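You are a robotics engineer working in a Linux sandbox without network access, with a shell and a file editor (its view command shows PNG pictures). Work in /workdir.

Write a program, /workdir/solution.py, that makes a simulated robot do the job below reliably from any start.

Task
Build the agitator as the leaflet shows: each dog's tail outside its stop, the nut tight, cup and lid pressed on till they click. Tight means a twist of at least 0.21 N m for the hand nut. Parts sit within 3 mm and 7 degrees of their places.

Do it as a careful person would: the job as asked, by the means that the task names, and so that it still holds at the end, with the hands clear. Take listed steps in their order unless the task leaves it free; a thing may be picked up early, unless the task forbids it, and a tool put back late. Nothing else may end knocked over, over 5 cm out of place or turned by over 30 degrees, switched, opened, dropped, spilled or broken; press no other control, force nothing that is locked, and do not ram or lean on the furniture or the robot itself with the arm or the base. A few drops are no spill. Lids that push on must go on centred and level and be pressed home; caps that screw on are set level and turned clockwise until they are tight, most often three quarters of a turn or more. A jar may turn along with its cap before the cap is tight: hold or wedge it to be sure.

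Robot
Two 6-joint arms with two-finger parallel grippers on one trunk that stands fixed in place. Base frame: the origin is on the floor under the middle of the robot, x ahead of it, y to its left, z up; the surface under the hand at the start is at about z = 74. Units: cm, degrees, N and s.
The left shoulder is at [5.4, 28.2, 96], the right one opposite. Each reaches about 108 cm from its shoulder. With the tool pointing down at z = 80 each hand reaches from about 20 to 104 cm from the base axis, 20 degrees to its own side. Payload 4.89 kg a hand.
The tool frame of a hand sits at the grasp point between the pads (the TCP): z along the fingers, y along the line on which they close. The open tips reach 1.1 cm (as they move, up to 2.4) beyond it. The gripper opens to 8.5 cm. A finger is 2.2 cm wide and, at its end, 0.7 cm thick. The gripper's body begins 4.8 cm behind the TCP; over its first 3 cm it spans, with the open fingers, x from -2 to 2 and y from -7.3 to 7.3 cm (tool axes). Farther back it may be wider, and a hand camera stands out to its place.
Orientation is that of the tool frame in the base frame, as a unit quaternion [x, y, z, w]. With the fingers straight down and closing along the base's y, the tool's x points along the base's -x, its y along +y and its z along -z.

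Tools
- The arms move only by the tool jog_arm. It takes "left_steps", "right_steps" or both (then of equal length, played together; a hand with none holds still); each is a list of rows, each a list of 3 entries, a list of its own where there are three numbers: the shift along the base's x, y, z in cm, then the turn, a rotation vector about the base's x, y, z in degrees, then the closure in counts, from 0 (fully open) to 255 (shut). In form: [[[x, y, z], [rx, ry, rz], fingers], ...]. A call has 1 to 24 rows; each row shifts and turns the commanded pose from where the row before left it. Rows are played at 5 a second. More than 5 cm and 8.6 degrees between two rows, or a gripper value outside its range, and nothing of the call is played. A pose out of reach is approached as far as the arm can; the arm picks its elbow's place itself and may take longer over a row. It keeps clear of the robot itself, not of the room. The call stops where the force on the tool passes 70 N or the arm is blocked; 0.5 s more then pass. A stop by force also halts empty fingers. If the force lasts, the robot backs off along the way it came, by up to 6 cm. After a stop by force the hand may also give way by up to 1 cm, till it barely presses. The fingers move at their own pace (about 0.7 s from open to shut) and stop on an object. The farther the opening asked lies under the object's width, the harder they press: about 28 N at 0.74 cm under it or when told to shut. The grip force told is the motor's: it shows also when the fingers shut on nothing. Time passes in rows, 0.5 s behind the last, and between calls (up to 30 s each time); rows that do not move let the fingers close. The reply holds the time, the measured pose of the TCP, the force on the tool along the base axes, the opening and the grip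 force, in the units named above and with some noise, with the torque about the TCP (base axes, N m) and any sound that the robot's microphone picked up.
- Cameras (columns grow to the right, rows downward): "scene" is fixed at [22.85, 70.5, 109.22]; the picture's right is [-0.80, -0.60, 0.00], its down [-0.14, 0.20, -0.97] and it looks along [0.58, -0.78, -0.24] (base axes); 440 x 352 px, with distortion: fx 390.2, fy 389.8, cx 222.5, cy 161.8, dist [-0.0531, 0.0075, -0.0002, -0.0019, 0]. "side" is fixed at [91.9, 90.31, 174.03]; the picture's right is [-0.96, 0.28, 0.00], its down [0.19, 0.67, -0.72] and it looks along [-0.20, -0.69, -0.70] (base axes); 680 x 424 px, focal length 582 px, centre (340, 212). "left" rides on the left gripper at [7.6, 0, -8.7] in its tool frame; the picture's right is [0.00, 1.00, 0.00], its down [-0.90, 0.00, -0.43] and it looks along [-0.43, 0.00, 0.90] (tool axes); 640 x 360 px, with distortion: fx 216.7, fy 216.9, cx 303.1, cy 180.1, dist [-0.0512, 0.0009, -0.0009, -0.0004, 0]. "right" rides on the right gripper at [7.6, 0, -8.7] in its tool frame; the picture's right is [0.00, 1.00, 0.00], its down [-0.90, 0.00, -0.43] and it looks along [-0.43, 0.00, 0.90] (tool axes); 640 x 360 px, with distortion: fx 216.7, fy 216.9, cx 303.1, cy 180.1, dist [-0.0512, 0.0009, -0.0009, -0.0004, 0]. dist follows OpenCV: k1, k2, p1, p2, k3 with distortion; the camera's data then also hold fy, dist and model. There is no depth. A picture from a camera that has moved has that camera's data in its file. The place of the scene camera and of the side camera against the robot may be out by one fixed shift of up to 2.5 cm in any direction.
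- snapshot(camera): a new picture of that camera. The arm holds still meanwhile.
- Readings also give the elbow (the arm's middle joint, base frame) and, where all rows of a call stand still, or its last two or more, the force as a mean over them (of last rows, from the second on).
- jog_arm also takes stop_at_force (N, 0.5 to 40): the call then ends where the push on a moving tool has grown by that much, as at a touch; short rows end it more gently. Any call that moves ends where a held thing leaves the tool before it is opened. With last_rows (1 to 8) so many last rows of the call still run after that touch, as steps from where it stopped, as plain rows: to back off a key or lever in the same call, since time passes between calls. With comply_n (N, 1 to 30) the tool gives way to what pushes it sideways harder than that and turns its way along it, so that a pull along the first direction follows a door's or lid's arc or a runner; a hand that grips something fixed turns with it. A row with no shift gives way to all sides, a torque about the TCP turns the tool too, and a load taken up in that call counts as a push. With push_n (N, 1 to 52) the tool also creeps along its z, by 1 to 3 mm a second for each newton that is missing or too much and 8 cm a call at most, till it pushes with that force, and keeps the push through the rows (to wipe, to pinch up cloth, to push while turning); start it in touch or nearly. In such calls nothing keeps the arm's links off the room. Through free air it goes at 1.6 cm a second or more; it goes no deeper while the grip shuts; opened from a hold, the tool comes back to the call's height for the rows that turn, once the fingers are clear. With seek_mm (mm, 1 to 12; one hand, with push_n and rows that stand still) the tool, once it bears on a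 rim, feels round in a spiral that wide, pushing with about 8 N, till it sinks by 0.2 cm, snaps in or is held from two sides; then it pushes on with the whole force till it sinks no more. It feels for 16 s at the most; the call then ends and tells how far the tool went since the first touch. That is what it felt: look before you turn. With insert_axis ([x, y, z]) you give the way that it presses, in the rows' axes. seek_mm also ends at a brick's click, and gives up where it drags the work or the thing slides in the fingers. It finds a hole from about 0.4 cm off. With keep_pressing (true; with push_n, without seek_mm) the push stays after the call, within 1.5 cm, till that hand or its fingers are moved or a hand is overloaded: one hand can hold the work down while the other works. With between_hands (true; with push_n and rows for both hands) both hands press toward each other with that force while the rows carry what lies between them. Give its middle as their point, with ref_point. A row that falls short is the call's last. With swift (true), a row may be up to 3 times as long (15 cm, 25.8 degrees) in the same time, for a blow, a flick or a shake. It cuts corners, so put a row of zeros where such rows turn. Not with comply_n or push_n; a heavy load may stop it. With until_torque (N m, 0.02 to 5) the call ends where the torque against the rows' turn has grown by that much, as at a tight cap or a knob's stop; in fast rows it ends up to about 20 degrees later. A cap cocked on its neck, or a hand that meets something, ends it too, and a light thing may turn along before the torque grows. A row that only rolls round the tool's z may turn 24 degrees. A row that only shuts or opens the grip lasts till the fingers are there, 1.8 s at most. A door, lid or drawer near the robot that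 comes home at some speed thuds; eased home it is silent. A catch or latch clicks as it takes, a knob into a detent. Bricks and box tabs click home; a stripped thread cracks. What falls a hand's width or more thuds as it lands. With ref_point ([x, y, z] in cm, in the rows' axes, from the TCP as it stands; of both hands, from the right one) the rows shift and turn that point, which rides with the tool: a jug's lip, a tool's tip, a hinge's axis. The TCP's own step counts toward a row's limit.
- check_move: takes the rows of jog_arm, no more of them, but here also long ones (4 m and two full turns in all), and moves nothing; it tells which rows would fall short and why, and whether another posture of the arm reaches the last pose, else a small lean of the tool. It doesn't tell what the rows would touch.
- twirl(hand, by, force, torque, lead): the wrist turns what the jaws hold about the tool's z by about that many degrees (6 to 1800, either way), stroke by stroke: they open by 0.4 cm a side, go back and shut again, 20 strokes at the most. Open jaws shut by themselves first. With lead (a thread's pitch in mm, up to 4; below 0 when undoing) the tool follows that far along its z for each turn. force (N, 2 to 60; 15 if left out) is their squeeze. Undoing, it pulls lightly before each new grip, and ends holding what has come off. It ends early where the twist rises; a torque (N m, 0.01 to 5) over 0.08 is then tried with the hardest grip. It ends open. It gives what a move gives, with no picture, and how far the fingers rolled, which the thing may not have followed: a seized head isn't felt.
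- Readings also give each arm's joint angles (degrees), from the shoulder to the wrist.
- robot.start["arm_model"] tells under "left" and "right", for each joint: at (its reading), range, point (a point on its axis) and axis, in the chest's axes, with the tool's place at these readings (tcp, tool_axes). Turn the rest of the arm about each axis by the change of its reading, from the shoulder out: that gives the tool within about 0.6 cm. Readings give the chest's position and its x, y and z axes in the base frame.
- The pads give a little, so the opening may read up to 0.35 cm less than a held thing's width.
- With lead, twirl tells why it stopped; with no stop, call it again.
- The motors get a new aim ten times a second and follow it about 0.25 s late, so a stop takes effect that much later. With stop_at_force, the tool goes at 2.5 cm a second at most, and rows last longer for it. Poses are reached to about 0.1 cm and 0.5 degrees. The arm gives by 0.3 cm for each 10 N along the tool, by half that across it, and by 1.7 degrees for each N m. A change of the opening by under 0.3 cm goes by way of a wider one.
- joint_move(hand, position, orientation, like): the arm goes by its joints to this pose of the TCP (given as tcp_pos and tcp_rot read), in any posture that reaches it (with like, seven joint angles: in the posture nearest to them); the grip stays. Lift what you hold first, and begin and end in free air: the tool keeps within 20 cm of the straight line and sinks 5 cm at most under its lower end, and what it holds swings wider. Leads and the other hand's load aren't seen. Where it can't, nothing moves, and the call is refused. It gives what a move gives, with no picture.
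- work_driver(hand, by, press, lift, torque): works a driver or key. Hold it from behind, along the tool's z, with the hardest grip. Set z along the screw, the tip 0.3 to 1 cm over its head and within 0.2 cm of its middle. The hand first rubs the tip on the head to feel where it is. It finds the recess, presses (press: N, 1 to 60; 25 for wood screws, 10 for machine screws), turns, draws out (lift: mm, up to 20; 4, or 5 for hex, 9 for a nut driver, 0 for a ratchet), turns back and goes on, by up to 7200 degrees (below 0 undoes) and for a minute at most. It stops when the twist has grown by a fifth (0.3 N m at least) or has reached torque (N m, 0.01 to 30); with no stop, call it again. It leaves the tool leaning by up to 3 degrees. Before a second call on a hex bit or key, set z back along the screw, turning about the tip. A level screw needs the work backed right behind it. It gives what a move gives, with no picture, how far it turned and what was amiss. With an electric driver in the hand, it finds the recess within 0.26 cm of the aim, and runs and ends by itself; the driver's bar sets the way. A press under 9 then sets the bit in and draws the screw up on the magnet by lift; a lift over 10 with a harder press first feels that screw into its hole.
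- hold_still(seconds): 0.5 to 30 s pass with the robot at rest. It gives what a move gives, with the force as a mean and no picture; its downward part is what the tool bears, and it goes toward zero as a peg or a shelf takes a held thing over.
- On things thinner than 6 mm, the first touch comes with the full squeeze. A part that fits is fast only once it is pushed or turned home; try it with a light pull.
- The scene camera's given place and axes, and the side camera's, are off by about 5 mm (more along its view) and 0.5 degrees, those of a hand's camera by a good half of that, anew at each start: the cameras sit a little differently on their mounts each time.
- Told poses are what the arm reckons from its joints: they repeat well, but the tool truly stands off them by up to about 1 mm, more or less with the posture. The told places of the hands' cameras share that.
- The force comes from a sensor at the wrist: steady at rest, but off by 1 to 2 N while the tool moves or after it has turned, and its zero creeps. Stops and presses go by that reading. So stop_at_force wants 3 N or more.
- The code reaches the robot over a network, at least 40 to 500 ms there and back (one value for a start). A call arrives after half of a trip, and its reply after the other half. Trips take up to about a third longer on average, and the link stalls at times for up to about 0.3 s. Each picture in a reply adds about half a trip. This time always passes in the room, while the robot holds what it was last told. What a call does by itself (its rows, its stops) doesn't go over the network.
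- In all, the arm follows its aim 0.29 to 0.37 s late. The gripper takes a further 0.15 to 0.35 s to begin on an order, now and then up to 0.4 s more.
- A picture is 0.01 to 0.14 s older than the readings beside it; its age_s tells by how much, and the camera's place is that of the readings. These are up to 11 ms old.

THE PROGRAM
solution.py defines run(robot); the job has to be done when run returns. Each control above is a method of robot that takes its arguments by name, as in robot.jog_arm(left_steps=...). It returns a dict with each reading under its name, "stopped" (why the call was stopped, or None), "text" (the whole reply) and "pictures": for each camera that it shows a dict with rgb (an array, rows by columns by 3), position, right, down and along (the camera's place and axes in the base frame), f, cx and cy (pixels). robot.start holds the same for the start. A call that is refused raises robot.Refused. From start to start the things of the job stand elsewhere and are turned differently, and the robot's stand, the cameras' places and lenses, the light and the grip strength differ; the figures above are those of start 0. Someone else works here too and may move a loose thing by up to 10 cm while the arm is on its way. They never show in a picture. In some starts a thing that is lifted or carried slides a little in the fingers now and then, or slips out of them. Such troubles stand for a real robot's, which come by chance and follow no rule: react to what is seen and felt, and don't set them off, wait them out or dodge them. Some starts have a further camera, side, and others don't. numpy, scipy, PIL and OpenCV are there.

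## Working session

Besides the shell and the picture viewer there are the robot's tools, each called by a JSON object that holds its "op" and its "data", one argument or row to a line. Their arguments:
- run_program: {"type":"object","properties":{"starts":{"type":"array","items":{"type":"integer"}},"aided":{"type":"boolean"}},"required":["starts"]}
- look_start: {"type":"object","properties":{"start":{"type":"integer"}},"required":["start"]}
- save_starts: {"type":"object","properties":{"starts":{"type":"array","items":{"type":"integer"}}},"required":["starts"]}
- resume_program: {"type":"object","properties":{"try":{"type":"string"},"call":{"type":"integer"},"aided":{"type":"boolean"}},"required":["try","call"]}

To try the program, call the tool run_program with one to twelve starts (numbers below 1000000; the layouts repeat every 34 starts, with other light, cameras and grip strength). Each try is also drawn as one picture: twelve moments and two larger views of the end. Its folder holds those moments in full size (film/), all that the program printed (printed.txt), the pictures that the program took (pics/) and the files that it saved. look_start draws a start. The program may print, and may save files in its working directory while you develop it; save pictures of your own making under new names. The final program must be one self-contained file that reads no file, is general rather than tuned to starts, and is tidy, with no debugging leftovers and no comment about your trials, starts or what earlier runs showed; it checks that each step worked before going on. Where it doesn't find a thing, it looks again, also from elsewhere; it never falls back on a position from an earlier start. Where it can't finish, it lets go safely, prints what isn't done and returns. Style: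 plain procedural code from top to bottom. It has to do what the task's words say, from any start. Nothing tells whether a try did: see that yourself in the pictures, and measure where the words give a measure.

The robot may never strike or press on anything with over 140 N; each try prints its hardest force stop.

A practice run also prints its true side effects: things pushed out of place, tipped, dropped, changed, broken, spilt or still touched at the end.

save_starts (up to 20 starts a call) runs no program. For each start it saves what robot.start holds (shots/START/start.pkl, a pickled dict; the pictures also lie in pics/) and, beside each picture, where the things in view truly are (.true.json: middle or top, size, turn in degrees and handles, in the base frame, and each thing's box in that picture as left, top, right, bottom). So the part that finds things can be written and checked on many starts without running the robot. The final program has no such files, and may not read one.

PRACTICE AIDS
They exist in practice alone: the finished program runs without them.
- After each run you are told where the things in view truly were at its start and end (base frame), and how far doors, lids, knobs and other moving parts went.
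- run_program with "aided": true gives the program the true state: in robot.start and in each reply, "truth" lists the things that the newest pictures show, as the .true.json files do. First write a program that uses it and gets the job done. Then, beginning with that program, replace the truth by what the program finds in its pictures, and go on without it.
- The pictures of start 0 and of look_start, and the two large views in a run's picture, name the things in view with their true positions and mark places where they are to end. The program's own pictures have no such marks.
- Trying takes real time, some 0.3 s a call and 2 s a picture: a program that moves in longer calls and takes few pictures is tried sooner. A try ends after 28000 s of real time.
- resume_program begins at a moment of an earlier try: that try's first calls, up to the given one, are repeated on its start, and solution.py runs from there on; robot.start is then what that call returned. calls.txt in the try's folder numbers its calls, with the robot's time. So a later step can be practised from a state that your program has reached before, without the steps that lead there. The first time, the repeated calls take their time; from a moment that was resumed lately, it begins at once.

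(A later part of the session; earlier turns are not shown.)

```bash
cd /workdir && cat src/c_arm.py src/d_plan.py
```

```text
# ---------------------------------------------------------------- the arms

def read_arm(start, hand):
    """The lengths of an arm, from the robot's own model."""
    model, chest = start["arm_model"][hand], np.array(start["chest axes"])
    points = start["chest position"] + np.array(model["point"] + [model["tcp"]]) @ chest
    axes = np.array(model["axis"]) @ chest
    knuckle = (points[6] - points[5]) @ axes[5]
    wrist = points[5] + knuckle * axes[5]
    span = sum(np.linalg.norm(np.cross(points[b] - points[a], axes[1])) for a, b in ((1, 3), (3, 4)))
    return dict(root=points[0], span=span, offset=(wrist - points[0]) @ axes[1], knuckle=abs(knuckle),
                tool=np.linalg.norm(points[7] - wrist))


def posture(hand, position, rotation):
    """For a tool pose: the reach to spare (cm), the wrist's roll (degrees) and the wrist's joints."""
    arm = state["arms"][hand]
    wrist = position - arm["tool"] * rotation[:, 2]
    distance = max(flat_distance(wrist, arm["root"]), 20.0)
    side = turn_z(bearing(wrist - arm["root"]) - np.degrees(np.arcsin(arm["offset"] / distance)))[:, 1]
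    out = np.cross(rotation[:, 2], side)
    out /= np.linalg.norm(out)
    knuckle = wrist - arm["knuckle"] * out
    bend = knuckle - arm["offset"] * side
    roll = bearing([-out @ rotation[:, 0], -out @ rotation[:, 1]])
    return arm["span"] - np.linalg.norm(bend - arm["root"]), roll, np.array([wrist, knuckle, bend])


def spare_reach(hand, position, rotation):
    spare, roll, _ = posture(hand, position, rotation)
    return spare if abs(roll) < 160 else -1.0


def outward(hand, position):
    return bearing(position - state["arms"][hand]["root"])


def unwrapped(hand, position, heading):
    """A heading as the wrist reaches it: within half a turn of straight out."""
    return outward(hand, position) + wrap(heading - outward(hand, position))


def other_hand(hand):
    return HANDS[hand == "left"]


def tool_pose(hand):
    reading = state["reading"]
    return np.array(reading[hand + "_tcp_pos"], float), Rotation.from_quat(reading[hand + "_tcp_rot"]).as_matrix()


def opening(hand):
    return state["reading"][hand + "_gripper_width"]


def order(name, **arguments):
    """Gives the robot an order and keeps its readings; a held part rides with the tool."""
    try:
        reply = getattr(state["robot"], name)(**arguments)
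    except state["robot"].Refused as refusal:
        raise Trouble(f"the robot refused: {refusal}")
    state["heard"] += str(reply.get("heard", ""))
    if "left_tcp_pos" in reply:
        state["reading"] = reply
    if state["held"]:
        hand, part, offset, rotation = state["held"]
        position, axes = tool_pose(hand)
        part["pos"], part["rot"] = position + axes @ offset, axes @ rotation
        if opening(hand) < 0.4 * part["width"]:
            state["held"] = None
            raise Trouble(f"the {part['kind']} slipped out of the fingers")
    return reply


def note_held(hand, part):
    position, axes = tool_pose(hand)
    state["held"] = (hand, part, (part["pos"] - position) @ axes, axes.T @ part["rot"])
    part["place"] = "hand"


def look(hand):
    return make_view(order("snapshot", camera=hand)["pictures"][hand], hand)


def play(hand, steps, **options):
    """Plays steps (shift, turn); returns why they were stopped, or None."""
    rows = [[np.round(shift, 4).tolist(), np.round(spin, 4).tolist(), state["closure"][hand]] for shift, spin in steps]
    for first in range(0, len(rows), 24):
        stopped = order("jog_arm", **{hand + "_steps": rows[first:first + 24]}, **options)["stopped"]
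        if stopped:
            return stopped
    return None


def move(hand, poses, stride=4.0, **options):
    """Goes through the poses in straight lines, turning the way that the wrist's range allows."""
    def heading_and_tilt(position, rotation):
        heading = unwrapped(hand, position, yaw_of(rotation @ FLIP))
        return heading, turn_z(-heading) @ rotation @ FLIP

    steps = []
    for (p0, r0), (p1, r1) in zip([tool_pose(hand)] + poses, poses):
        (h0, t0), (h1, t1) = heading_and_tilt(p0, r0), heading_and_tilt(p1, r1)
        tilt = turn_vector(t0.T @ t1)
        count = int(max(np.linalg.norm(p1 - p0) / stride, (abs(h1 - h0) + np.linalg.norm(tilt)) / 8.2)) + 1
        rotations = [turn_z(h0 + s * (h1 - h0)) @ t0 @ turn(s * tilt) for s in np.linspace(0, 1, count + 1)]
        steps += [((p1 - p0) / count, turn_vector(b @ a.T)) for a, b in zip(rotations, rotations[1:])]
    return play(hand, steps, **options)


def move_freely(hand, poses, stride=4.0):
    stopped = move(hand, poses, stride)
    if stopped:
        raise Trouble(stopped)


def shift(hand, vector, stride=4.0, **options):
    count = int(np.linalg.norm(vector) / stride) + 1
    return play(hand, [(np.array(vector) / count, np.zeros(3))] * count, **options)


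def settle(hand, position, rotation, tolerance=0.04, tries=4):
    """Moves until the readings agree with the pose; the arm itself stops a little off."""
    for attempt in range(tries):
        now, axes = tool_pose(hand)
        if flat_distance(now, position) < tolerance and abs(now[2] - position[2]) < 0.15 \
                and np.linalg.norm(turn_vector(rotation @ axes.T)) < 0.8:
            return
        gain = 0.7 if attempt else 1.0
        move_freely(hand, [(now + gain * (position - now), turn(gain * turn_vector(rotation @ axes.T)) @ axes)], 2.0)


def ask_opening(hand, width):
    """The fingers go to this width with the next move."""
    state["closure"][hand] = int(np.clip(round((8.52 - width) / 0.0335), 0, 255))


def set_opening(hand, width):
    ask_opening(hand, width)
    play(hand, [(np.zeros(3), np.zeros(3))] * 2)


def free_height():
    """Nothing on the board stands as high as this."""
    return state["board"] + (31.0 if any(thing["kind"] == "cup" for thing in assembly()) else 25.5)


def travel(hand, position, rotation):
    """Takes an empty hand up, across and down to a pose, after the other hand has made room."""
    if state["busy"] == other_hand(hand):
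        park(other_hand(hand))
    state["busy"] = hand
    now, axes = tool_pose(hand)
    height = free_height() + 3
    poses = [(np.array([*now[:2], height]), axes)] if now[2] < height - 0.5 else []
    if position[2] < height - 0.5:
        poses.append((np.array([*position[:2], height]), rotation))
    move_freely(hand, poses + [(position, rotation)])


def wall_gap(hand, position, rotation):
    """How far inside the end of the bench the wrist's joints stay."""
    spot, normal = state["wall"]
    return float(((posture(hand, position, rotation)[2] - spot) @ normal).min())


def park_pose(hand):
    """A pose drawn back and aside from the base, as far as the wall allows."""
    for swing in range(45, -1, -3):
        aside = outward(hand, state["middle"]) + (swing if hand == "left" else -swing)
        position = state["arms"][hand]["root"] + 46 * turn_z(aside)[:, 0]
        position[2] = state["board"] + 36
        if wall_gap(hand, position, tool_rotation(aside, 0)) > 8:
            break
    return position, tool_rotation(aside, 0)


def park(hand):
    state["busy"] = hand
    travel(hand, *state["parks"][hand])
    state["busy"] = None


def note_wall(spot, yaw):
    state["wall"] = (np.array(spot, float), turn_z(yaw)[:, 1])
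    state["parks"] = {hand: park_pose(hand) for hand in HANDS}
    state["parked"] = {}
    for hand, pose in state["parks"].items():
        joints = posture(hand, *pose)[2]
        state["parked"][other_hand(hand)] = np.vstack([joints, (joints[0] + state["arms"][hand]["root"]) / 2])[:, :2]


def has_room(hand, position, rotation):
    """Whether the wrist keeps clear of the wall and of the other, parked arm."""
    joints = np.vstack([posture(hand, position, rotation)[2], position])[:, None, :2]
    return wall_gap(hand, position, rotation) > 3 and np.linalg.norm(joints - state["parked"][hand], axis=2).min() > 16


# ---------------------------------------------------------------- room for the gripper

def gripper_balls(width):
    """Balls (x, y, z, radius) in the tool's frame that stand for the gripper and its camera."""
    key = round(width, 1)
    if key not in state["balls"]:
        balls = [(7.6, y, -8.9, 2.0) for y in (-0.6, 0.6)] + [(5.0, 0, -10.0, 1.8), (0, 0, -11, 4.2), (0, 0, -16, 4.5)]
        balls += [(-4.0, y, z, 1.5) for y in (-1, 1) for z in (-7.3, -9.7)]
        balls += [(x, y, -5.7, 0.9) for x in (-2, -1, 0, 1, 2) for y in (-2, -1, 0, 1, 2)]
        for corners, half in gripper_pieces(key):
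            outline = polyline(np.vstack([corners, corners[:1]]), 0.7)[0]
            balls += [(x, y, z, 0) for y, z in np.unique(outline, axis=0) for x in np.linspace(-half, half, int(half * 2) + 3)]
        state["balls"][key] = np.array(balls)
    return state["balls"][key]


def placed_balls(hand, position, rotation, width):
    """The balls of the gripper and of the wrist at a pose, in the base frame."""
    balls = gripper_balls(width)
    wrist = np.insert(posture(hand, position, rotation)[2], 3, 6.5, axis=1)
    return np.vstack([np.column_stack([position + balls[:, :3] @ rotation.T, balls[:, 3]]), wrist])


def clearance(balls, things):
    """The least gap between the things and balls that have come down from above."""
    centres, radii = balls[:, :3], balls[:, 3]
    least = (centres[:, 2] - radii)[radii > 0].min() - state["board"] - 0.5
    for thing in things:
        if flat_distance(thing["pos"], centres[0]) > (70 if thing["kind"] in ("base", "leaflet") else 30):
            continue
        x, y, z = ((centres - thing["pos"]) @ thing["rot"]).T
        if thing["kind"] == "leaflet":
            slope = (abs(x - 9.65) - 9.65) * 0.94 + z * 0.342
            least = min(least, (np.maximum.reduce([slope, abs(y) - 21, z - 26.5]) - radii).min())
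        for cx, cy, inner, outer, _, top in SHAPES[thing["kind"]]["solids"] + SHAPES[thing["kind"]].get("bulk", []):
            radial = np.hypot(x - cx, y - cy)
            beside = np.maximum(radial - outer, inner - radial) if inner else radial - outer
            least = min(least, (np.maximum(beside, z - top) - radii).min())
    return least


# ---------------------------------------------------------------- choosing a grasp

# low: height of the pads' lowest corner on the part; gap: how much wider the fingers open for it;
# ways: (tool heading against the part's own, None for any; part's offset ahead and sideways; width)
GRIPS = {
    "ring": dict(low=0.12, gap=1.6, ways=[(None, 0, 0, 5.76)]),
    "auger": dict(low=8.65, gap=1.6, ways=[(None, 0, side * 4.15, 0.5) for side in (1, -1)]),
    "cam": dict(low=0.9, gap=0.6, ways=[(90 * k, 0, 0, 2.1) for k in range(4)]),
    "dog": dict(low=1.1, gap=1.2, ways=[(180 * k + off, 0, 0, 1.2) for k in (0, 1) for off in (0, -12, 12)]
                + [(90 * side, 0, side * 0.59, 2.38) for side in (1, -1)]),
    "disc": dict(low=1.12, gap=1.6, ways=[(None, 0, 0, 2.56)]),
    "nut": dict(low=0.15, gap=1.6, ways=[(None, 0, 0, 2.76)]),
    "cup": dict(low=6.2, gap=2.0, ways=[(None, 0, side * 4.53, 0.44) for side in (1, -1)]),
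    "lid": dict(low=1.05, gap=1.6, ways=[(None, 0, 0, 2.6)]),
}
# heights over the board of each part's underside: where it first meets its seat, where it is let go, where it ends
ENTRY = dict(ring=19.1, auger=19.1, cam=20.25, dog=20.65, disc=23.8, nut=23.8, cup=20.15, lid=28.0)
RELEASE = dict(ring=12.7, auger=10.45, cam=19.05, dog=19.45, disc=20.45, nut=23.3, cup=19.6, lid=27.5)
SEAT = dict(RELEASE, ring=9.6, nut=22.65, cup=19.55, lid=27.4)
LEANS = (0, 5, 10, 15, 20, 25, 30, 35, 40, -10, -20, -30, -40)
LET_GO = 0.55


def standing(kind=None, but=None):
    return [t for t in state["things"] if t["place"] != "hand" and t is not but and kind in (None, t["kind"])]


def the(kind):
    return next(t for t in state["things"] if t["kind"] == kind)


def assembly():
    return [the("base")] + [t for t in state["things"] if t["place"] == "built" and t["kind"] != "base"]


def grasp_pose(kind, way, lean, spot, heading):
    """The tool's pose for holding a part that stands upright at a spot."""
    _, ahead, aside, width = way
    rotation = tool_rotation(heading, lean)
    across = np.clip(0.03 * lean, -0.8, 0.8)
    touch = spot + turn_z(heading) @ [-ahead, -aside, GRIPS[kind]["low"] + (1.1 - abs(across)) * np.sin(np.radians(abs(lean)))]
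    return touch - rotation @ [across, 0, fingertip(width)], rotation


def pose_cost(hand, pose, rise, width, things, room):
    """How awkward a pose is that the hand comes down to from so much higher; None if it is impossible."""
    position, rotation = pose
    spare = min(spare_reach(hand, position + lift * UP, rotation) for lift in (0, rise))
    if spare < 0.8 or not has_room(hand, position, rotation):
        return None
    gap = clearance(placed_balls(hand, position, rotation, width), things)
    if gap < 0.25 * room:
        return None
    roll = abs(posture(hand, position, rotation)[1])
    return 4 * max(0, 5 - spare) + 40 * max(0, 1 - gap / room) + 0.03 * roll + 0.2 * max(0, roll - 130)


def best_heading(hand, kind, way, lean, spot, yaws, picking, things):
    """The least awkward heading, and its cost, for holding a part at a spot with one of these yaws."""
    grip = GRIPS[kind]
    headings = outward(hand, spot) + np.arange(-150, 151, 15) if way[0] is None else np.add(yaws, way[0])
    options = []
    for heading in headings:
        cost = pose_cost(hand, grasp_pose(kind, way, lean, spot, heading), max(free_height() - spot[2], 1.0),
                         way[3] + (grip["gap"] if picking else LET_GO), things, 1.2 if picking else 0.3)
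        if cost is not None:
            options.append((cost, heading))
    return min(options, default=None)


def plan_grasps(part, targets):
    """The best way to take a part to each of the targets (spot, yaws) that it can be taken to."""
    kind, plans, others = part["kind"], {}, standing(but=part)
    for hand, way, lean in itertools.product(state["hands"], GRIPS[kind]["ways"], LEANS):
        effort = 0.3 * abs(lean) + 0.03 * max(0, abs(lean) - 20) ** 2 + (15 if kind == "dog" and way[2] else 0)
        effort += 0.3 * abs(wrap(way[0] or 0, 90))
        if all(key in plans and plans[key]["cost"] < effort for key in targets):
            continue
        pick = best_heading(hand, kind, way, lean, part["pos"], [yaw_of(part["rot"])], True, others)
        for key, (spot, yaws) in targets.items() if pick else []:
            put = best_heading(hand, kind, way, lean, spot, yaws, False, others)
            if put and (key not in plans or effort + pick[0] + put[0] < plans[key]["cost"]):
                plans[key] = dict(cost=effort + pick[0] + put[0], part=part, hand=hand, way=way, lean=lean,
                                  pick=pick[1], put=put[1], target=key)
    return plans


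def target_of(kind, pin, height):
    """Where a part belongs, at a height over the board, and the yaw that it needs (None for any)."""
    base = the("base")
    if kind == "dog":
        cam = the("cam")
        spot, yaw = cam["pos"] + cam["rot"] @ PINS[pin], yaw_of(cam["rot"]) + 90 * pin + TAIL_ANGLE
    else:
        spot, yaw = base["pos"], yaw_of(base["rot"]) if kind == "cam" else None
    return np.array([*spot[:2], base["pos"][2] + height]), yaw


def free_seats(kind):
    seats = {}
    for pin in range(4 if kind == "dog" else 1):
        spot, yaw = target_of(kind, pin, RELEASE[kind])
        if all(flat_distance(spot, thing["pos"]) > 1 for thing in assembly() if thing["kind"] == kind):
            seats[pin] = (spot, [yaw] if kind == "dog" else yaw_of(the("base")["rot"]) + np.arange(0, 360, 90))
    return seats


def plan_mounting(parts, seats):
    """Shares the seats out among the parts and returns the easiest plan of those, or None."""
    plans = [plan_grasps(part, seats) for part in parts]
    shares = [[options[pin] for options, pin in zip(plans, pins) if pin in options]
              for pins in itertools.permutations(seats)]
    best = min(shares, key=lambda share: sum(plan["cost"] - 100 for plan in share))
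    return min(best, key=lambda plan: plan["cost"], default=None)


def plan_relay(part, seats):
    """A plan to stand a part nearer, and turned so that it is easy to mount from there; or None."""
    targets, plans = {}, []
    for side in (-24, -10, 10, 24):
        spots = [state["middle"] + turn_z(state["forward"]) @ [ahead, side + aside, 0]
                 for ahead in np.linspace(radius_of(part["kind"]) - 15.5, 0, 8) for aside in range(-4, 5, 2)]
        gaps = [min(flat_distance(spot, thing["pos"]) - radius_of(thing["kind"]) for thing in standing(but=part))
                for spot in spots]
        if max(gaps) > radius_of(part["kind"]) + 1.5:
            for yaw in range(0, 360, 30) if part["kind"] == "dog" else [yaw_of(part["rot"])]:
                targets[side, yaw] = (spots[int(np.argmax(gaps))], [yaw])
    things = state["things"]
    for key, plan in plan_grasps(part, targets).items():
        state["things"] = [thing for thing in things if thing is not part]
        onward = plan_grasps(dict(part, pos=targets[key][0], rot=turn_z(key[1])), seats).values()
        plans += [dict(plan, spot=targets[key][0], cost=plan["cost"] + then["cost"]) for then in onward]
    state["things"] = things
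    return min(plans, key=lambda plan: plan["cost"], default=None)


def upright_hand(spot, swing):
    """The hand that reaches a spot with the least lean, while it swings so far each way; and that lean."""
    for lean in range(0, 41, 2):
        spare, hand = max((min(spare_reach(hand, spot, tool_rotation(outward(hand, spot) + angle, lean))
                               for angle in (-swing, swing)), hand) for hand in state["hands"])
        if spare > 1.5:
            return hand, lean
    raise Trouble("the base is out of reach")
```

```bash
cd /workdir && cat src/e_find.py
```

```text
# ---------------------------------------------------------------- finding the things

# the round edges (radius, height) that give each kind away, in the order in which they are sought
RIMS = dict(base=[(11.18, 0.45)], cup=[(4.6, 8.45)], auger=[(4.38, 9.65), (1.73, 8.5)], lid=[(4.745, 0.88)],
            disc=[(3.69, 1.0), (1.25, 2.15)], cam=[(3.79, 0.4), (0.85, 1.4)], ring=[(2.88, 0.85), (1.81, 0.85)],
            rest=[(1.47, 0.75), (1.0, 0.75)], nut=[(1.39, 1.5), (1.39, 0.0)], dog=[(0.6, 1.8)])
# where the hands look from, about the base: ahead, aside, heading, lean
LOOKOUTS = ((-4, 14, 0, 0), (-8, 8, -10, 30), (-8, 22, -70, 20), (-6, 32, 20, -15), (-6, 22, 80, 15), (-12, 20, 140, 0))
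CAMERA_PLAY = (0.4, 0.4, 0.4, 0.5, 0.5, 0.5)
CELL = 0.25
NEARBY = level_grid(0.6, 0.06)


def level_map(centre, forward, ahead, aside):
    """The points of a level map; its columns run forward, its rows to the left."""
    x, y = np.meshgrid(np.arange(-ahead, ahead, CELL), np.arange(-aside, aside, CELL))
    return (centre + np.dstack([x, y, 0 * x]) @ turn_z(forward).T).astype(np.float32)


def from_above(view, points):
    pixels = project(view, points)
    return sample(view["image"], pixels), sample(view["free"], pixels)


def rim_map(views, points, kind, blur):
    """How well the views show the round edges of a kind at each place."""
    score = 0
    for radius, height in RIMS[kind]:
        grain, seen = 0, 0
        for view in views:
            image, free = from_above(view, points + height * UP)
            power, direction = slopes(image)
            grain = grain + direction * (free / (power + 8 * view["noise"] ** 2))[..., None]
            seen = seen + free
        count = int((radius + 3 * blur) / CELL) + 1
        x, y = np.mgrid[-count:count + 1, -count:count + 1][::-1] * CELL
        band = np.exp(-0.5 * ((np.hypot(x, y) - radius) / blur) ** 2)
        band, angle = band / band.sum(), 2 * np.arctan2(y, x)
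        match = sum(cv2.filter2D(grain[..., k], -1, band * wave(angle)) for k, wave in enumerate((np.cos, np.sin)))
        score = score + match / (cv2.filter2D(seen, -1, band) + 1.5)
    return score / len(RIMS[kind])


def colour_map(views, points):
    """The mean colour at each place, as a multiple of the board's."""
    board = level_map(state["middle"], state["forward"], 15, 40)[::4, ::4]
    total, seen = np.full(points.shape, 0.1), 0.1
    for view in views:
        plain, shown = from_above(view, board)
        if shown.sum() > 200:
            image, free = from_above(view, points)
            total += image / (np.median(plain[shown > 0.9], axis=0) + 2) * free[..., None]
            seen = seen + free[..., None]
    return (total / seen).astype(np.float32)


def peaks(score, points, count):
    best = (score == cv2.dilate(score, np.ones((7, 7)))) & (score > 0)
    return points[best][np.argsort(-score[best])[:count]]


def free_places(points, radius):
    """Where a part of this radius would not stand in a thing that is known."""
    free = np.ones(points.shape[:2], bool)
    for thing in standing():
        x, y, _ = np.moveaxis((points - thing["pos"]) @ thing["rot"], 2, 0)
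        if thing["kind"] == "leaflet":
            free &= (x < 0.5 - radius) | (abs(y) > 20.5 + radius)
        else:
            free &= np.hypot(x, y) > (0.6 if thing["kind"] == "dog" else radius_of(thing["kind"])) + radius - 0.4
    return free


def merit(views, group):
    """The share of a group's edges that the views show, all in all."""
    shares, counts = np.array([agreement(view, group) for view in views]).T
    return float(shares @ counts / (counts.sum() + 20))


def settle_on(views, group, slack, reaches=(3, 2, 1.5)):
    """Turns and shifts a group on the board until it suits the nearest views; returns its merit."""
    views = sorted(views, key=lambda view: np.linalg.norm(view["pos"] - group[0]["pos"]))[:8]
    period = dict(base=90, cam=90, dog=360).get(group[0]["kind"])
    if period:
        options, shifts = [], level_grid(slack, 0.15)
        for yaw in np.arange(-12, 12) * period / 24:
            score = scan(views, moved(group, np.array([0, 0, 0, 0, 0, yaw])), shifts)
            options.append((score.max(), *shifts[score.argmax(), :5], yaw))
        displace(group, np.array(max(options)[1:]))
    fit(views, [group], (0.5, 0.5, 0, 0, 0, 5), reaches)
    return merit(views, group)


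def find_base(views, points):
    """Moves the base, with what is built on it, to where the views show it; returns whether they do."""
    best, group = 0.25, assembly()
    for spot in peaks(rim_map(views, points, "base", 0.5), points, 3):
        trial = moved(group, np.array([*(spot - group[0]["pos"])[:2], 0, 0, 0, 0]))
        score = settle_on(views, trial, 0.3, (7, 5, 3, 2))
        if score > best:
            best = score
            for thing, found in zip(group, trial):
                thing.update(found)
    return best > 0.25


def find_strip(values, points, low, high, rim):
    """The place and yaw at which a box of the map stands out most over a wider box; and by how much."""
    cells, options = np.dstack(np.mgrid[-100:101, -100:101][::-1] * CELL), []
    for yaw in range(-16, 17):
        spots = cells @ turn_z(yaw)[:2, :2]
        strip = ((spots > low) & (spots < high)).all(2)
        border = ((spots > np.add(low, rim[:2])) & (spots < np.add(high, rim[2:]))).all(2) & ~strip
        contrast = cv2.filter2D(values, -1, strip / strip.sum() - border / border.sum())
        options.append((contrast.max(), state["forward"] + yaw, tuple(points.reshape(-1, 3)[contrast.argmax()])))
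    return max(options)


def find_leaflet(views, points):
    """The leaflet's foot shows as a long bright strip."""
    bright = np.where(free_places(points, 1.0), np.minimum(colour_map(views, points)[..., 0], 2.0), 1.0)
    _, yaw, spot = find_strip(bright, points, (0, -21), (3, 21), (-3, -3, 0, 3))
    leaflet = new_thing("leaflet", spot, yaw)
    fit(views, [[leaflet]], (1, 1, 0, 0, 0, 2), (8, 5, 3, 2))
    return leaflet


def find_wall(views):
    """A wall stands where the green bench ends on the right."""
    points = level_map(state["middle"] + turn_z(state["forward"]) @ [0, -60, -1], state["forward"], 35, 25)
    colour = colour_map(views, points)
    green = np.clip(2 * colour[..., 1] / (colour[..., 0] + colour[..., 2]) - 1, 0, 0.25)
    contrast, yaw, spot = find_strip(green, points, (-16, 0), (16, 3), (0, -3, 0, 0))
    if contrast > 0.08:
        note_wall(spot, yaw)


def find_parts(views, points):
    """Finds the parts that lie on the board, the large ones first; their colours sort out the small ones."""
    colour = cv2.GaussianBlur(colour_map(views, points + 1.2 * UP), (0, 0), 1.5)
    orange = (colour[..., 0] - colour[..., 2]) / (colour[..., 0] + colour[..., 2])
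    hints = dict(dog=orange - 0.15, rest=cv2.blur(orange, (11, 11)) > 0.04, nut=colour[..., 0] < 0.8)
    for kind in list(RIMS)[1:]:
        wanted = 4 if kind == "dog" else 1
        if len(standing(kind)) == wanted:
            continue
        score = hints.get(kind, 1) * free_places(points, RIMS[kind][0][0])
        if kind != "dog":
            score = score * rim_map(views, points, kind, 0.15)
        found = [new_thing(kind, spot) for spot in peaks(score, points, wanted + 3)]
        merits = [settle_on(views, [part], 0.75 if kind == "dog" else 0.15) for part in found]
        for k in np.argsort(merits)[::-1]:
            if merits[k] > (0.55 if kind == "rest" else 0.33) and len(standing(kind)) < wanted \
                    and all(flat_distance(found[k]["pos"], other["pos"]) > 1.1 for other in standing(kind)):
                state["things"].append(found[k])


def look_round(variation):
    """Pictures of the whole board, from other places for each variation."""
    views = []
    for own, side in zip(HANDS, (1, -1)):
        hand = own if own in state["hands"] else state["hands"][0]
        for k, (ahead, aside, heading, lean) in enumerate(LOOKOUTS):
            position = state["middle"] + turn_z(state["forward"]) @ [ahead, side * aside, 0]
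            position += min(variation, 2) * 3.0 * turn_z(137.5 * (variation + k))[:, 0]
            position[2] = free_height() + 3.5
            rotation = tool_rotation(outward(hand, position) + side * heading, lean)
            for _ in range(40):
                if spare_reach(hand, position, rotation) < 3:
                    position -= turn_z(outward(hand, position))[:, 0]
                elif not has_room(hand, position, rotation):
                    position += 0.05 * (state["middle"] - position) * [1, 1, 0]
            travel(hand, position, rotation)
            views.append(look(hand))
    return views


def calibrate(views, groups, lift=0.0):
    """Finds how each hand's camera sits on its mount, from things seen from several sides."""
    for reaches in ((7, 5, 3), (3, 2, 1.5)):
        for hand in state["hands"]:
            fit([view for view in views if view["hand"] == hand], groups, (0.4, 0.4, lift, 0, 0, 2), reaches, CAMERA_PLAY)


def locate_base():
    """Finds the base roughly: from where the hands are, or else by looking out from higher up."""
    views = [look(hand) for hand in HANDS]
    centre = np.mean([tool_pose(hand)[0] for hand in HANDS], axis=0)
    centre[2], forward = state["board"], bearing(centre)
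    base = new_thing("base", centre, forward)
    state["things"] = [base]
    points = level_map(centre + 15 * turn_z(forward)[:, 0], forward, 50, 80)
    for swing in (0, -25, 25, None):
        if find_base(views, points):
            state.update(middle=base["pos"].copy(), forward=bearing(base["pos"]))
            state["hands"] = [hand for hand in HANDS if can_serve(hand)]
            note_wall(base["pos"] - 54 * turn_z(state["forward"])[:, 1], state["forward"])
            if not state["hands"]:
                raise Trouble("the base is out of reach")
            return
        if swing is not None:
            views = []
            for hand in HANDS:
                position = state["arms"][hand]["root"] + 52 * turn_z(forward + swing)[:, 0]
                position[2] = state["board"] + 38
                move_freely(hand, [(position, tool_rotation(forward + swing, 10))])
                views.append(look(hand))
    raise Trouble("the base is not to be seen")


def can_serve(hand):
    return spare_reach(hand, state["middle"] + 28 * UP, tool_rotation(outward(hand, state["middle"]), 40)) > 1


def go_over(spot, distance, things):
    """Brings a camera as steeply over a spot as it gets, at a distance; returns its hand."""
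    options = []
    for hand, swing, lean in itertools.product(state["hands"], range(-135, 136, 15), range(-30, 41, 10)):
        rotation = tool_rotation(outward(hand, spot) + swing, lean)
        position = spot - rotation @ [7.6 - 0.2 * distance, 0, distance - 8.7]
        cost = pose_cost(hand, (position, rotation), max(0.0, free_height() + 3 - position[2]), opening(hand), things, 2.0)
        if cost is not None:
            options.append((cost + abs(lean + 10) + 10 * (hand != state["busy"]), hand, position, rotation))
    if not options:
        raise Trouble("no camera gets over the spot")
    _, hand, position, rotation = min(options, key=lambda option: option[0])
    travel(hand, position, rotation)
    return hand


def look_into():
    """A picture of the assembly from above."""
    return check_base(go_over(the("base")["pos"] + (free_height() - state["board"] - 4) * UP, 15, standing()))


def check_base(hand):
    """Looks whether the base still stands where it stood, and follows it if it has shifted a little."""
    view, group = look(hand), assembly()
    displace(group, np.array([0, 0, state["board"] - group[0]["pos"][2], 0, 0, 0]))
    if follow(view, group, NEARBY, (0.5, 0.5, 0.1, 0, 0, 0)) < 0.25:
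        raise Trouble("the base is not where it was")
    return view


def touch(height, radius):
    """Lowers shut fingers onto a round top over the base's middle; returns the hand and how high that top is."""
    hand, lean = upright_hand(the("base")["pos"] + max(height + 6, free_height() - state["board"] + 3) * UP, 0)
    rotation = tool_rotation(outward(hand, the("base")["pos"]), lean)
    offset = (height + min(radius, 1.1) * np.sin(np.radians(lean))) * UP - fingertip(0) * rotation[:, 2]
    ask_opening(hand, -1)
    travel(hand, the("base")["pos"] + offset + 3.5 * UP, rotation)
    check_base(hand)
    position = np.array([*the("base")["pos"][:2], state["board"]]) + offset
    settle(hand, position + 1.5 * UP, rotation, 0.1, 2)
    if not shift(hand, -3.0 * UP, 0.1, stop_at_force=4):
        raise Trouble("the fingers touched nothing over the base")
    return hand, height + tool_pose(hand)[0][2] - position[2]


def survey(variation):
    """Looks over the board and finds the base and all that is not built on it yet."""
    state["things"] = assembly()
    views = look_round(variation)
    if not find_base(views, level_map(state["middle"], state["forward"], 35, 65)):
        raise Trouble("the base is not to be seen")
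    base = the("base")
    if not state["measured"]:
        calibrate(views, [[base]], 1.0)
        state["board"] = state["middle"][2] = base["pos"][2]
        find_wall(views)
        seen_at = base["pos"].copy(), base["rot"].copy()
        hand, height = touch(STUD_TOP, 0.3)
        shift(hand, 3.0 * UP)
        state["board"] += height - STUD_TOP
        base["pos"], base["rot"] = seen_at
        base["pos"][2] = state["middle"][2] = state["board"]
        calibrate(views, [[base]])
    points = level_map(state["middle"], state["forward"], 35, 65)
    state["things"].append(find_leaflet(views, points))
    find_parts(views, points)
    if not state["measured"]:
        calibrate(views, [[thing] for thing in standing() if thing["kind"] != "leaflet"])
        state["measured"] = True
    return views
```

```bash
cd /workdir && cat src/f_steps.py src/g_run.py
```

```text
# ---------------------------------------------------------------- taking and placing a part

ON_BOARD = (0.5, 0.5, 0.02, 0, 0, 5)
IN_HAND = (0.1, 0.1, 0.04, 1.0, 1.0, 2)


def grasp_of(plan):
    part, way = plan["part"], plan["way"]
    heading = plan["pick"] if way[0] is None else yaw_of(part["rot"]) + way[0]
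    return grasp_pose(part["kind"], way, plan["lean"], part["pos"], heading)


def grip(plan):
    """Comes down the last bit, shuts the fingers on the part and notes how it is held."""
    part, hand, way = plan["part"], plan["hand"], plan["way"]
    position, rotation = grasp_of(plan)
    settle(hand, position + 2.2 * UP, rotation, 0.07, 2)
    shift(hand, (position[2] - tool_pose(hand)[0][2]) * UP, 0.3, stop_at_force=6)
    if tool_pose(hand)[0][2] > position[2] + 0.3:
        shift(hand, 3 * UP)
        raise Trouble(f"the fingers met something over the {part['kind']}")
    set_opening(hand, -1)
    if abs(opening(hand) - way[3]) > 0.3:
        raise Trouble(f"the fingers did not get the {part['kind']}")
    now, axes = tool_pose(hand)
    part["pos"] = part["pos"] + ((now - position) @ axes[:, 1]) * axes[:, 1]
    part.update(grip=(now + (fingertip(way[3]) - 0.4) * axes[:, 2] - part["pos"]) @ part["rot"],
                width=way[3], home=(part["pos"].copy(), yaw_of(axes @ FLIP)))
    note_held(hand, part)
    state["gripped"] = state["held"][2:]


def pick(plan):
    """Looks at the part twice on the way down, grips it and lifts it a little."""
    part, hand = plan["part"], plan["hand"]
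    ask_opening(hand, plan["way"][3] + GRIPS[part["kind"]]["gap"])
    position, rotation = grasp_of(plan)
    travel(hand, position + 6 * UP, rotation)
    views = [look(hand)]
    if follow(views[0], [part], NEARBY, ON_BOARD) < 0.3:
        raise Trouble(f"the {part['kind']} is not where it was")
    position, rotation = grasp_of(plan)
    move_freely(hand, [(position + 2.2 * UP, rotation)])
    views.append(look(hand))
    fit(views, [[part]], (0.5, 0.5, 0.1, 0, 0, 5), (2, 1.5))
    if agreement(views[1], [part])[0] < 0.25:
        raise Trouble(f"the {part['kind']} is not where it was")
    grip(plan)
    shift(hand, 1.0 * UP, 0.5)
    watch_held(look(hand))


def watch_held(view):
    """Finds how the part lies in the fingers: near to how it was gripped, unless it has clearly slid."""
    hand, part = state["held"][:2]
    position, axes = tool_pose(hand)
    part["pos"], part["rot"] = position + axes @ state["gripped"][0], axes @ state["gripped"][1]
    slips = np.random.default_rng(0).normal(size=(2500, 6)) * (0.15, 0.03, 0.15, 1.0, 4.0, 3.0)
    seen = follow(view, [part], np.hstack([slips[:, :3] @ axes.T, slips[:, 3:] @ axes.T]), IN_HAND, 3, 0.08)
    note_held(hand, part)
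    return seen


def pose_for(spot, yaw):
    """The tool's pose that stands the held part upright at a spot."""
    _, _, offset, rotation = state["held"]
    axes = turn_z(yaw) @ rotation.T
    return spot - axes @ offset, axes


def carry(spot, heading):
    """Takes the held part upright to a spot, low over the board and rising only where it has to."""
    hand, part = state["held"][:2]
    start, radius, middle = part["pos"], radius_of(part["kind"]), the("base")["pos"]
    now, axes = tool_pose(hand)
    swing = unwrapped(hand, spot, heading) - unwrapped(hand, now, yaw_of(axes @ FLIP))
    keep_out = radius_of("base") + radius + 0.5
    poses, height = [], start[2]
    for share in np.linspace(0, 1, int(max(flat_distance(start, spot) / 2.8, abs(swing) / 7.5)) + 2):
        place = start + share * (spot - start)
        if flat_distance(place, middle) < keep_out < min(flat_distance(start, middle), flat_distance(spot, middle)):
            place = middle + (place - middle) * keep_out / flat_distance(place, middle)
        elif flat_distance(place, middle) < keep_out:
            height = max(height, free_height())
        for place[2] in np.arange(height, height + 40, 0.5):
            pose = pose_for(place, yaw_of(part["rot"]) + share * swing)
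            load = [*place + radius * UP, radius]
            if clearance(np.vstack([placed_balls(hand, *pose, part["width"]), load]), standing()) > 0.9:
                break
        height = place[2]
        if poses and pose[0][2] > poses[-1][0][2] + 0.1:
            poses.append((np.array([*poses[-1][0][:2], pose[0][2]]), poses[-1][1]))
        poses.append(pose)
    move_freely(hand, poses + [pose_for(spot, yaw_of(part["rot"]) + swing)])


def let_go(hand):
    state["held"] = None
    set_opening(hand, opening(hand) + LET_GO)


def set_down(spot, heading):
    hand, part = state["held"][:2]
    carry(spot + 2 * UP, heading)
    shift(hand, -2.5 * UP, 0.15, stop_at_force=4)
    let_go(hand)
    part.update(pos=np.array([*part["pos"][:2], spot[2]]), rot=turn_z(yaw_of(part["rot"])), place="table")


def aim(part, pin, height, aside=(0, 0, 0)):
    spot, yaw = target_of(part["kind"], pin, height)
    now = yaw_of(part["rot"])
    return pose_for(spot + aside, now if yaw is None else now + wrap(yaw - now, 360 if part["kind"] == "dog" else 90))


def check_both(hand, part):
    view = check_base(hand)
    if part["kind"] == "dog":
        fit([view], [[the("cam")]], (0.05, 0.05, 0.03, 0, 0, 2), (2, 1.5, 1.5))
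    watch_held(view)


def height_of(part):
    return part["pos"][2] - the("base")["pos"][2]


def lower(hand, part, height, stride, force):
    return shift(hand, (height - height_of(part)) * UP, stride, stop_at_force=force)


def bring(plan):
    """Carries the held part over its seat."""
    part, hand, pin, kind = plan["part"], plan["hand"], plan["target"], plan["part"]["kind"]
    carry(target_of(kind, pin, max(ENTRY[kind], STUD_TOP) + 1.5)[0], plan["put"])
    check_both(hand, part)
    move_freely(hand, [aim(part, pin, height_of(part))], 1.0)
    if lower(hand, part, ENTRY[kind] + 0.5, 0.5, 6):
        raise Trouble(f"the {kind} met something on its way down")


def insert(plan):
    """Lowers the held part into its seat; where it stands on the edge, it tries again a little aside."""
    part, hand, pin, kind = plan["part"], plan["hand"], plan["target"], plan["part"]["kind"]
    depth = min(0.6, ENTRY[kind] - RELEASE[kind] - 0.1)
    for attempt in range(14):
        if attempt % 3 == 0:
            check_both(hand, part)
        aside = 0.05 * np.sqrt(max(0, attempt - 1)) * turn_z(137.5 * attempt)[:, 0]
        settle(hand, *aim(part, pin, ENTRY[kind] + 0.4, aside), 0.04 if kind == "dog" else 0.06)
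        if not lower(hand, part, ENTRY[kind] - depth, 0.1, 4) or height_of(part) < ENTRY[kind] - 0.6 * depth:
            break
        shift(hand, (ENTRY[kind] + 0.4 - height_of(part)) * UP)
    else:
        raise Trouble(f"the {kind} does not go on")
    check_base(hand)
    for _ in range(3):
        if height_of(part) > RELEASE[kind] + 0.7:
            lower(hand, part, RELEASE[kind] + 0.5, 0.4, 4)
    lower(hand, part, RELEASE[kind] - 0.5, 0.1, 4)


def put_in_seat(part, pin):
    """Notes a part as lying in its seat; the nut lies higher until it is screwed down."""
    kind = part["kind"]
    spot, yaw = target_of(kind, pin, RELEASE[kind] if kind == "nut" else SEAT[kind])
    part.update(pos=spot, rot=turn_z(yaw or 0.0), place="built")


def is_seated(views, part):
    """Whether the views show a part where it has been noted; a dog may be turned on its pin."""
    trial = dict(part)
    if part["kind"] == "dog":
        swings = np.outer(np.arange(-24, 25, 2), [0, 0, 0, 0, 0, 1.0])
        displace([trial], swings[scan(views, [trial], swings).argmax()])
    fit(views, [[trial]], (0.15, 0.15, 0.1, 0, 0, 5))
    return merit(views, [trial]) > 0.3 and np.linalg.norm(trial["pos"] - part["pos"]) < 0.3 \
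        and (part["kind"] != "cam" or abs(wrap(yaw_of(trial["rot"]) - yaw_of(part["rot"]))) < 6)


def mount(kind):
    """Takes one part of a kind from the board to its seat."""
    parts, seats = [part for part in standing(kind) if part["place"] == "table"], free_seats(kind)
    if not parts:
        raise Trouble(f"no {kind} is to be seen on the board")
    plan = plan_mounting(parts, seats)
    relay = plan_relay(plan["part"] if plan else parts[0], seats) if not plan or plan["cost"] > 50 else None
    if relay and (not plan or relay["cost"] < plan["cost"]):
        pick(relay)
        set_down(relay["spot"], relay["put"])
        plan = plan_mounting(parts, seats)
    if not plan:
        raise Trouble(f"the {kind} is out of reach")
    part, hand = plan["part"], plan["hand"]
    pick(plan)
    bring(plan)
    insert(plan)
    let_go(hand)
    shift(hand, 5 * UP)
    view = check_base(hand)
    put_in_seat(part, plan["target"])
    if not is_seated([view], part) and not is_seated([look_into()], part):
        part["place"] = "table"
        raise Trouble(f"the {kind} does not show in its seat")


def crooked_dog():
    """Looks at the dogs from above; returns how far the worst one is turned from its place, the dog and its pin."""
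    view, cam, errors = look_into(), the("cam"), []
    fit([view], [[cam]], (0.05, 0.05, 0.03, 0, 0, 2), (2, 1.5, 1.5))
    for pin in range(4):
        spot, yaw = target_of("dog", pin, SEAT["dog"])
        dog = min(standing("dog"), key=lambda dog: flat_distance(dog["pos"], spot))
        put_in_seat(dog, pin)
        follow(view, [dog], np.outer(np.arange(-24, 25, 2), [0, 0, 0, 0, 0, 1.0]), (0.08, 0.08, 0.03, 0, 0, 8))
        errors.append((abs(wrap(yaw_of(dog["rot"]) - yaw)), pin, dog))
    return max(errors)


def straighten_dogs():
    """Turns each dog on its pin until its tail lies where it belongs, outside its stop."""
    for _ in range(6):
        error, pin, dog = crooked_dog()
        if error < 4.5:
            return
        options = [(found[0] + abs(lean), hand, way, lean)
                   for hand, way, lean in itertools.product(state["hands"], GRIPS["dog"]["ways"], LEANS)
                   for found in [best_heading(hand, "dog", way, lean, dog["pos"], [yaw_of(dog["rot"])], False, standing(but=dog))]
                   if found]
        if not options:
            break
        _, hand, way, lean = min(options)
        plan = dict(part=dog, hand=hand, way=way, lean=lean)
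        ask_opening(hand, way[3] + LET_GO + 0.1)
        position, rotation = grasp_of(plan)
        travel(hand, position + 3 * UP, rotation)
        check_base(hand)
        grip(plan)
        move_freely(hand, [aim(dog, pin, height_of(dog))])
        let_go(hand)
        put_in_seat(dog, pin)
        shift(hand, 5 * UP)
    raise Trouble("a dog stays crooked")


# ---------------------------------------------------------------- tightening and pressing

SWING, NUT_GRIP, NUT_HEIGHT = 50, GRIPS["nut"]["ways"][0], 1.5


def stroke(hand, lean, angle, pace, limit):
    """Turns the nut clockwise once, pressing the base onto the board; returns the twist that it took (N m)."""
    spot = target_of("nut", 0, SEAT["nut"] + 0.1)[0]
    position, rotation = grasp_pose("nut", NUT_GRIP, lean, spot, outward(hand, spot) + angle / 2)
    move_freely(hand, [(position + 0.3 * UP, rotation)])
    settle(hand, position, rotation, 0.08, 2)
    set_opening(hand, -1)
    if abs(opening(hand) - NUT_GRIP[3]) > 0.3:
        raise Trouble("the fingers did not get the nut")
    stopped = play(hand, [(np.zeros(3), -pace * UP)] * int(angle / pace), push_n=6, until_torque=limit,
                   ref_point=(spot + 0.8 * UP - position).tolist())
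    loaded = state["reading"][hand + "_ft_torque"][2]
    set_opening(hand, NUT_GRIP[3] + 0.8)
    return limit if stopped else loaded - state["reading"][hand + "_ft_torque"][2]


def tighten():
    """Runs the nut down in long strokes and tightens it in short, slow ones."""
    spot = target_of("nut", 0, SEAT["nut"])[0]
    hand, lean = upright_hand(spot + 6 * UP, SWING)
    ask_opening(hand, NUT_GRIP[3] + 1.4)
    position, rotation = grasp_pose("nut", NUT_GRIP, lean, spot, outward(hand, spot) + SWING)
    travel(hand, position + 4 * UP, rotation)
    check_base(hand)
    position += (the("base")["pos"] - spot) * [1, 1, 0]
    settle(hand, position + 3 * UP, rotation, 0.08, 2)
    if shift(hand, -2.7 * UP, 0.3, stop_at_force=5):
        raise Trouble("the fingers met something over the nut")
    twist, tight = 0.0, 0
    for _ in range(60):
        if twist < 0.12 and not tight:
            twist = stroke(hand, lean, 2 * SWING, 7.2, 0.25)
        else:
            twist = stroke(hand, lean, 30, 2, 0.4)
            tight += twist > 0.23
        if tight == 3:
            break
    shift(hand, 5 * UP)
    the("nut")["pos"][2] = the("base")["pos"][2] + SEAT["nut"]
    if tight < 3:
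        raise Trouble("the nut does not get tight")
    hand, height = touch(SEAT["nut"] + NUT_HEIGHT, 1.3)
    shift(hand, 3 * UP)
    if height > SEAT["nut"] + NUT_HEIGHT + 0.3:
        raise Trouble("the nut is stiff but not down")


def press_home(kind, height):
    """Presses on the middle of the cup or the lid, a little harder each time, until it clicks."""
    if "snap" in state["heard"]:
        return
    hand, _ = touch(SEAT[kind] + height, 1.3)
    for _ in range(12):
        if "snap" not in state["heard"]:
            shift(hand, -0.3 * UP)
    shift(hand, 6 * UP, 1.0)
    if "snap" not in state["heard"]:
        raise Trouble(f"the {kind} does not click")


# ---------------------------------------------------------------- the job

STEPS = [("ring", 1), ("auger", 1), ("cam", 1), ("dog", 1), ("dog", 2), ("dog", 3), ("dog", 4),
         ("disc", 1), ("nut", 1), ("cup", 1), ("lid", 1)]


def count_built(kind):
    return sum(thing["kind"] == kind for thing in assembly())


def free_hand():
    """Stands a held part back where it was taken, or else just loosens the fingers."""
    hand = state["busy"]
    if state["held"]:
        part = state["held"][1]
        if not shift(hand, max(0.1, free_height() - part["pos"][2]) * UP, 0.4, stop_at_force=4):
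            set_down(*part["home"])
            return
    if hand:
        let_go(hand)


def look_again(kind, variation):
    """Surveys the board anew; a part that is not on it any more may lie in its seat."""
    views, wanted = survey(variation), 4 if kind == "dog" else 1
    if len(standing(kind)) < wanted:
        views = views if kind in ("ring", "auger") else [look_into()]
        for pin in free_seats(kind):
            part = new_thing(kind, state["middle"])
            put_in_seat(part, pin)
            if len(standing(kind)) < wanted and is_seated(views, part):
                state["things"].append(part)


def do_step(kind, count):
    state["heard"] = ""
    for attempt in range(7):
        try:
            if not state["hands"]:
                locate_base()
                for hand in HANDS:
                    park(hand)
            if attempt or not state["measured"]:
                free_hand()
                look_again(kind, attempt)
            if count_built(kind) < count:
                mount(kind)
            if (kind, count) == ("dog", 4):
                straighten_dogs()
            if kind == "nut":
                tighten()
            if kind in ("cup", "lid"):
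                press_home(kind, 5.4 if kind == "cup" else 2.3)
            return True
        except Trouble as trouble:
            print(f"{kind}: {trouble}")
    return False


def run(robot):
    state.update(robot=robot, reading=robot.start, heard="", held=None, busy=None, hands=[], things=[], balls={},
                 measured=False, board=75.0, closure={hand: 0 for hand in HANDS},
                 camera_error={hand: np.zeros(6) for hand in HANDS},
                 arms={hand: read_arm(robot.start, hand) for hand in HANDS})
    left = list(itertools.dropwhile(lambda step: do_step(*step), STEPS))
    for finish in (free_hand, lambda: state["busy"] and park(state["busy"])):
        try:
            finish()
        except Trouble as trouble:
            print(f"clearing the hands: {trouble}")
    print("Not done: " + ", ".join(kind for kind, _ in left) if left else "The agitator is built.")
```

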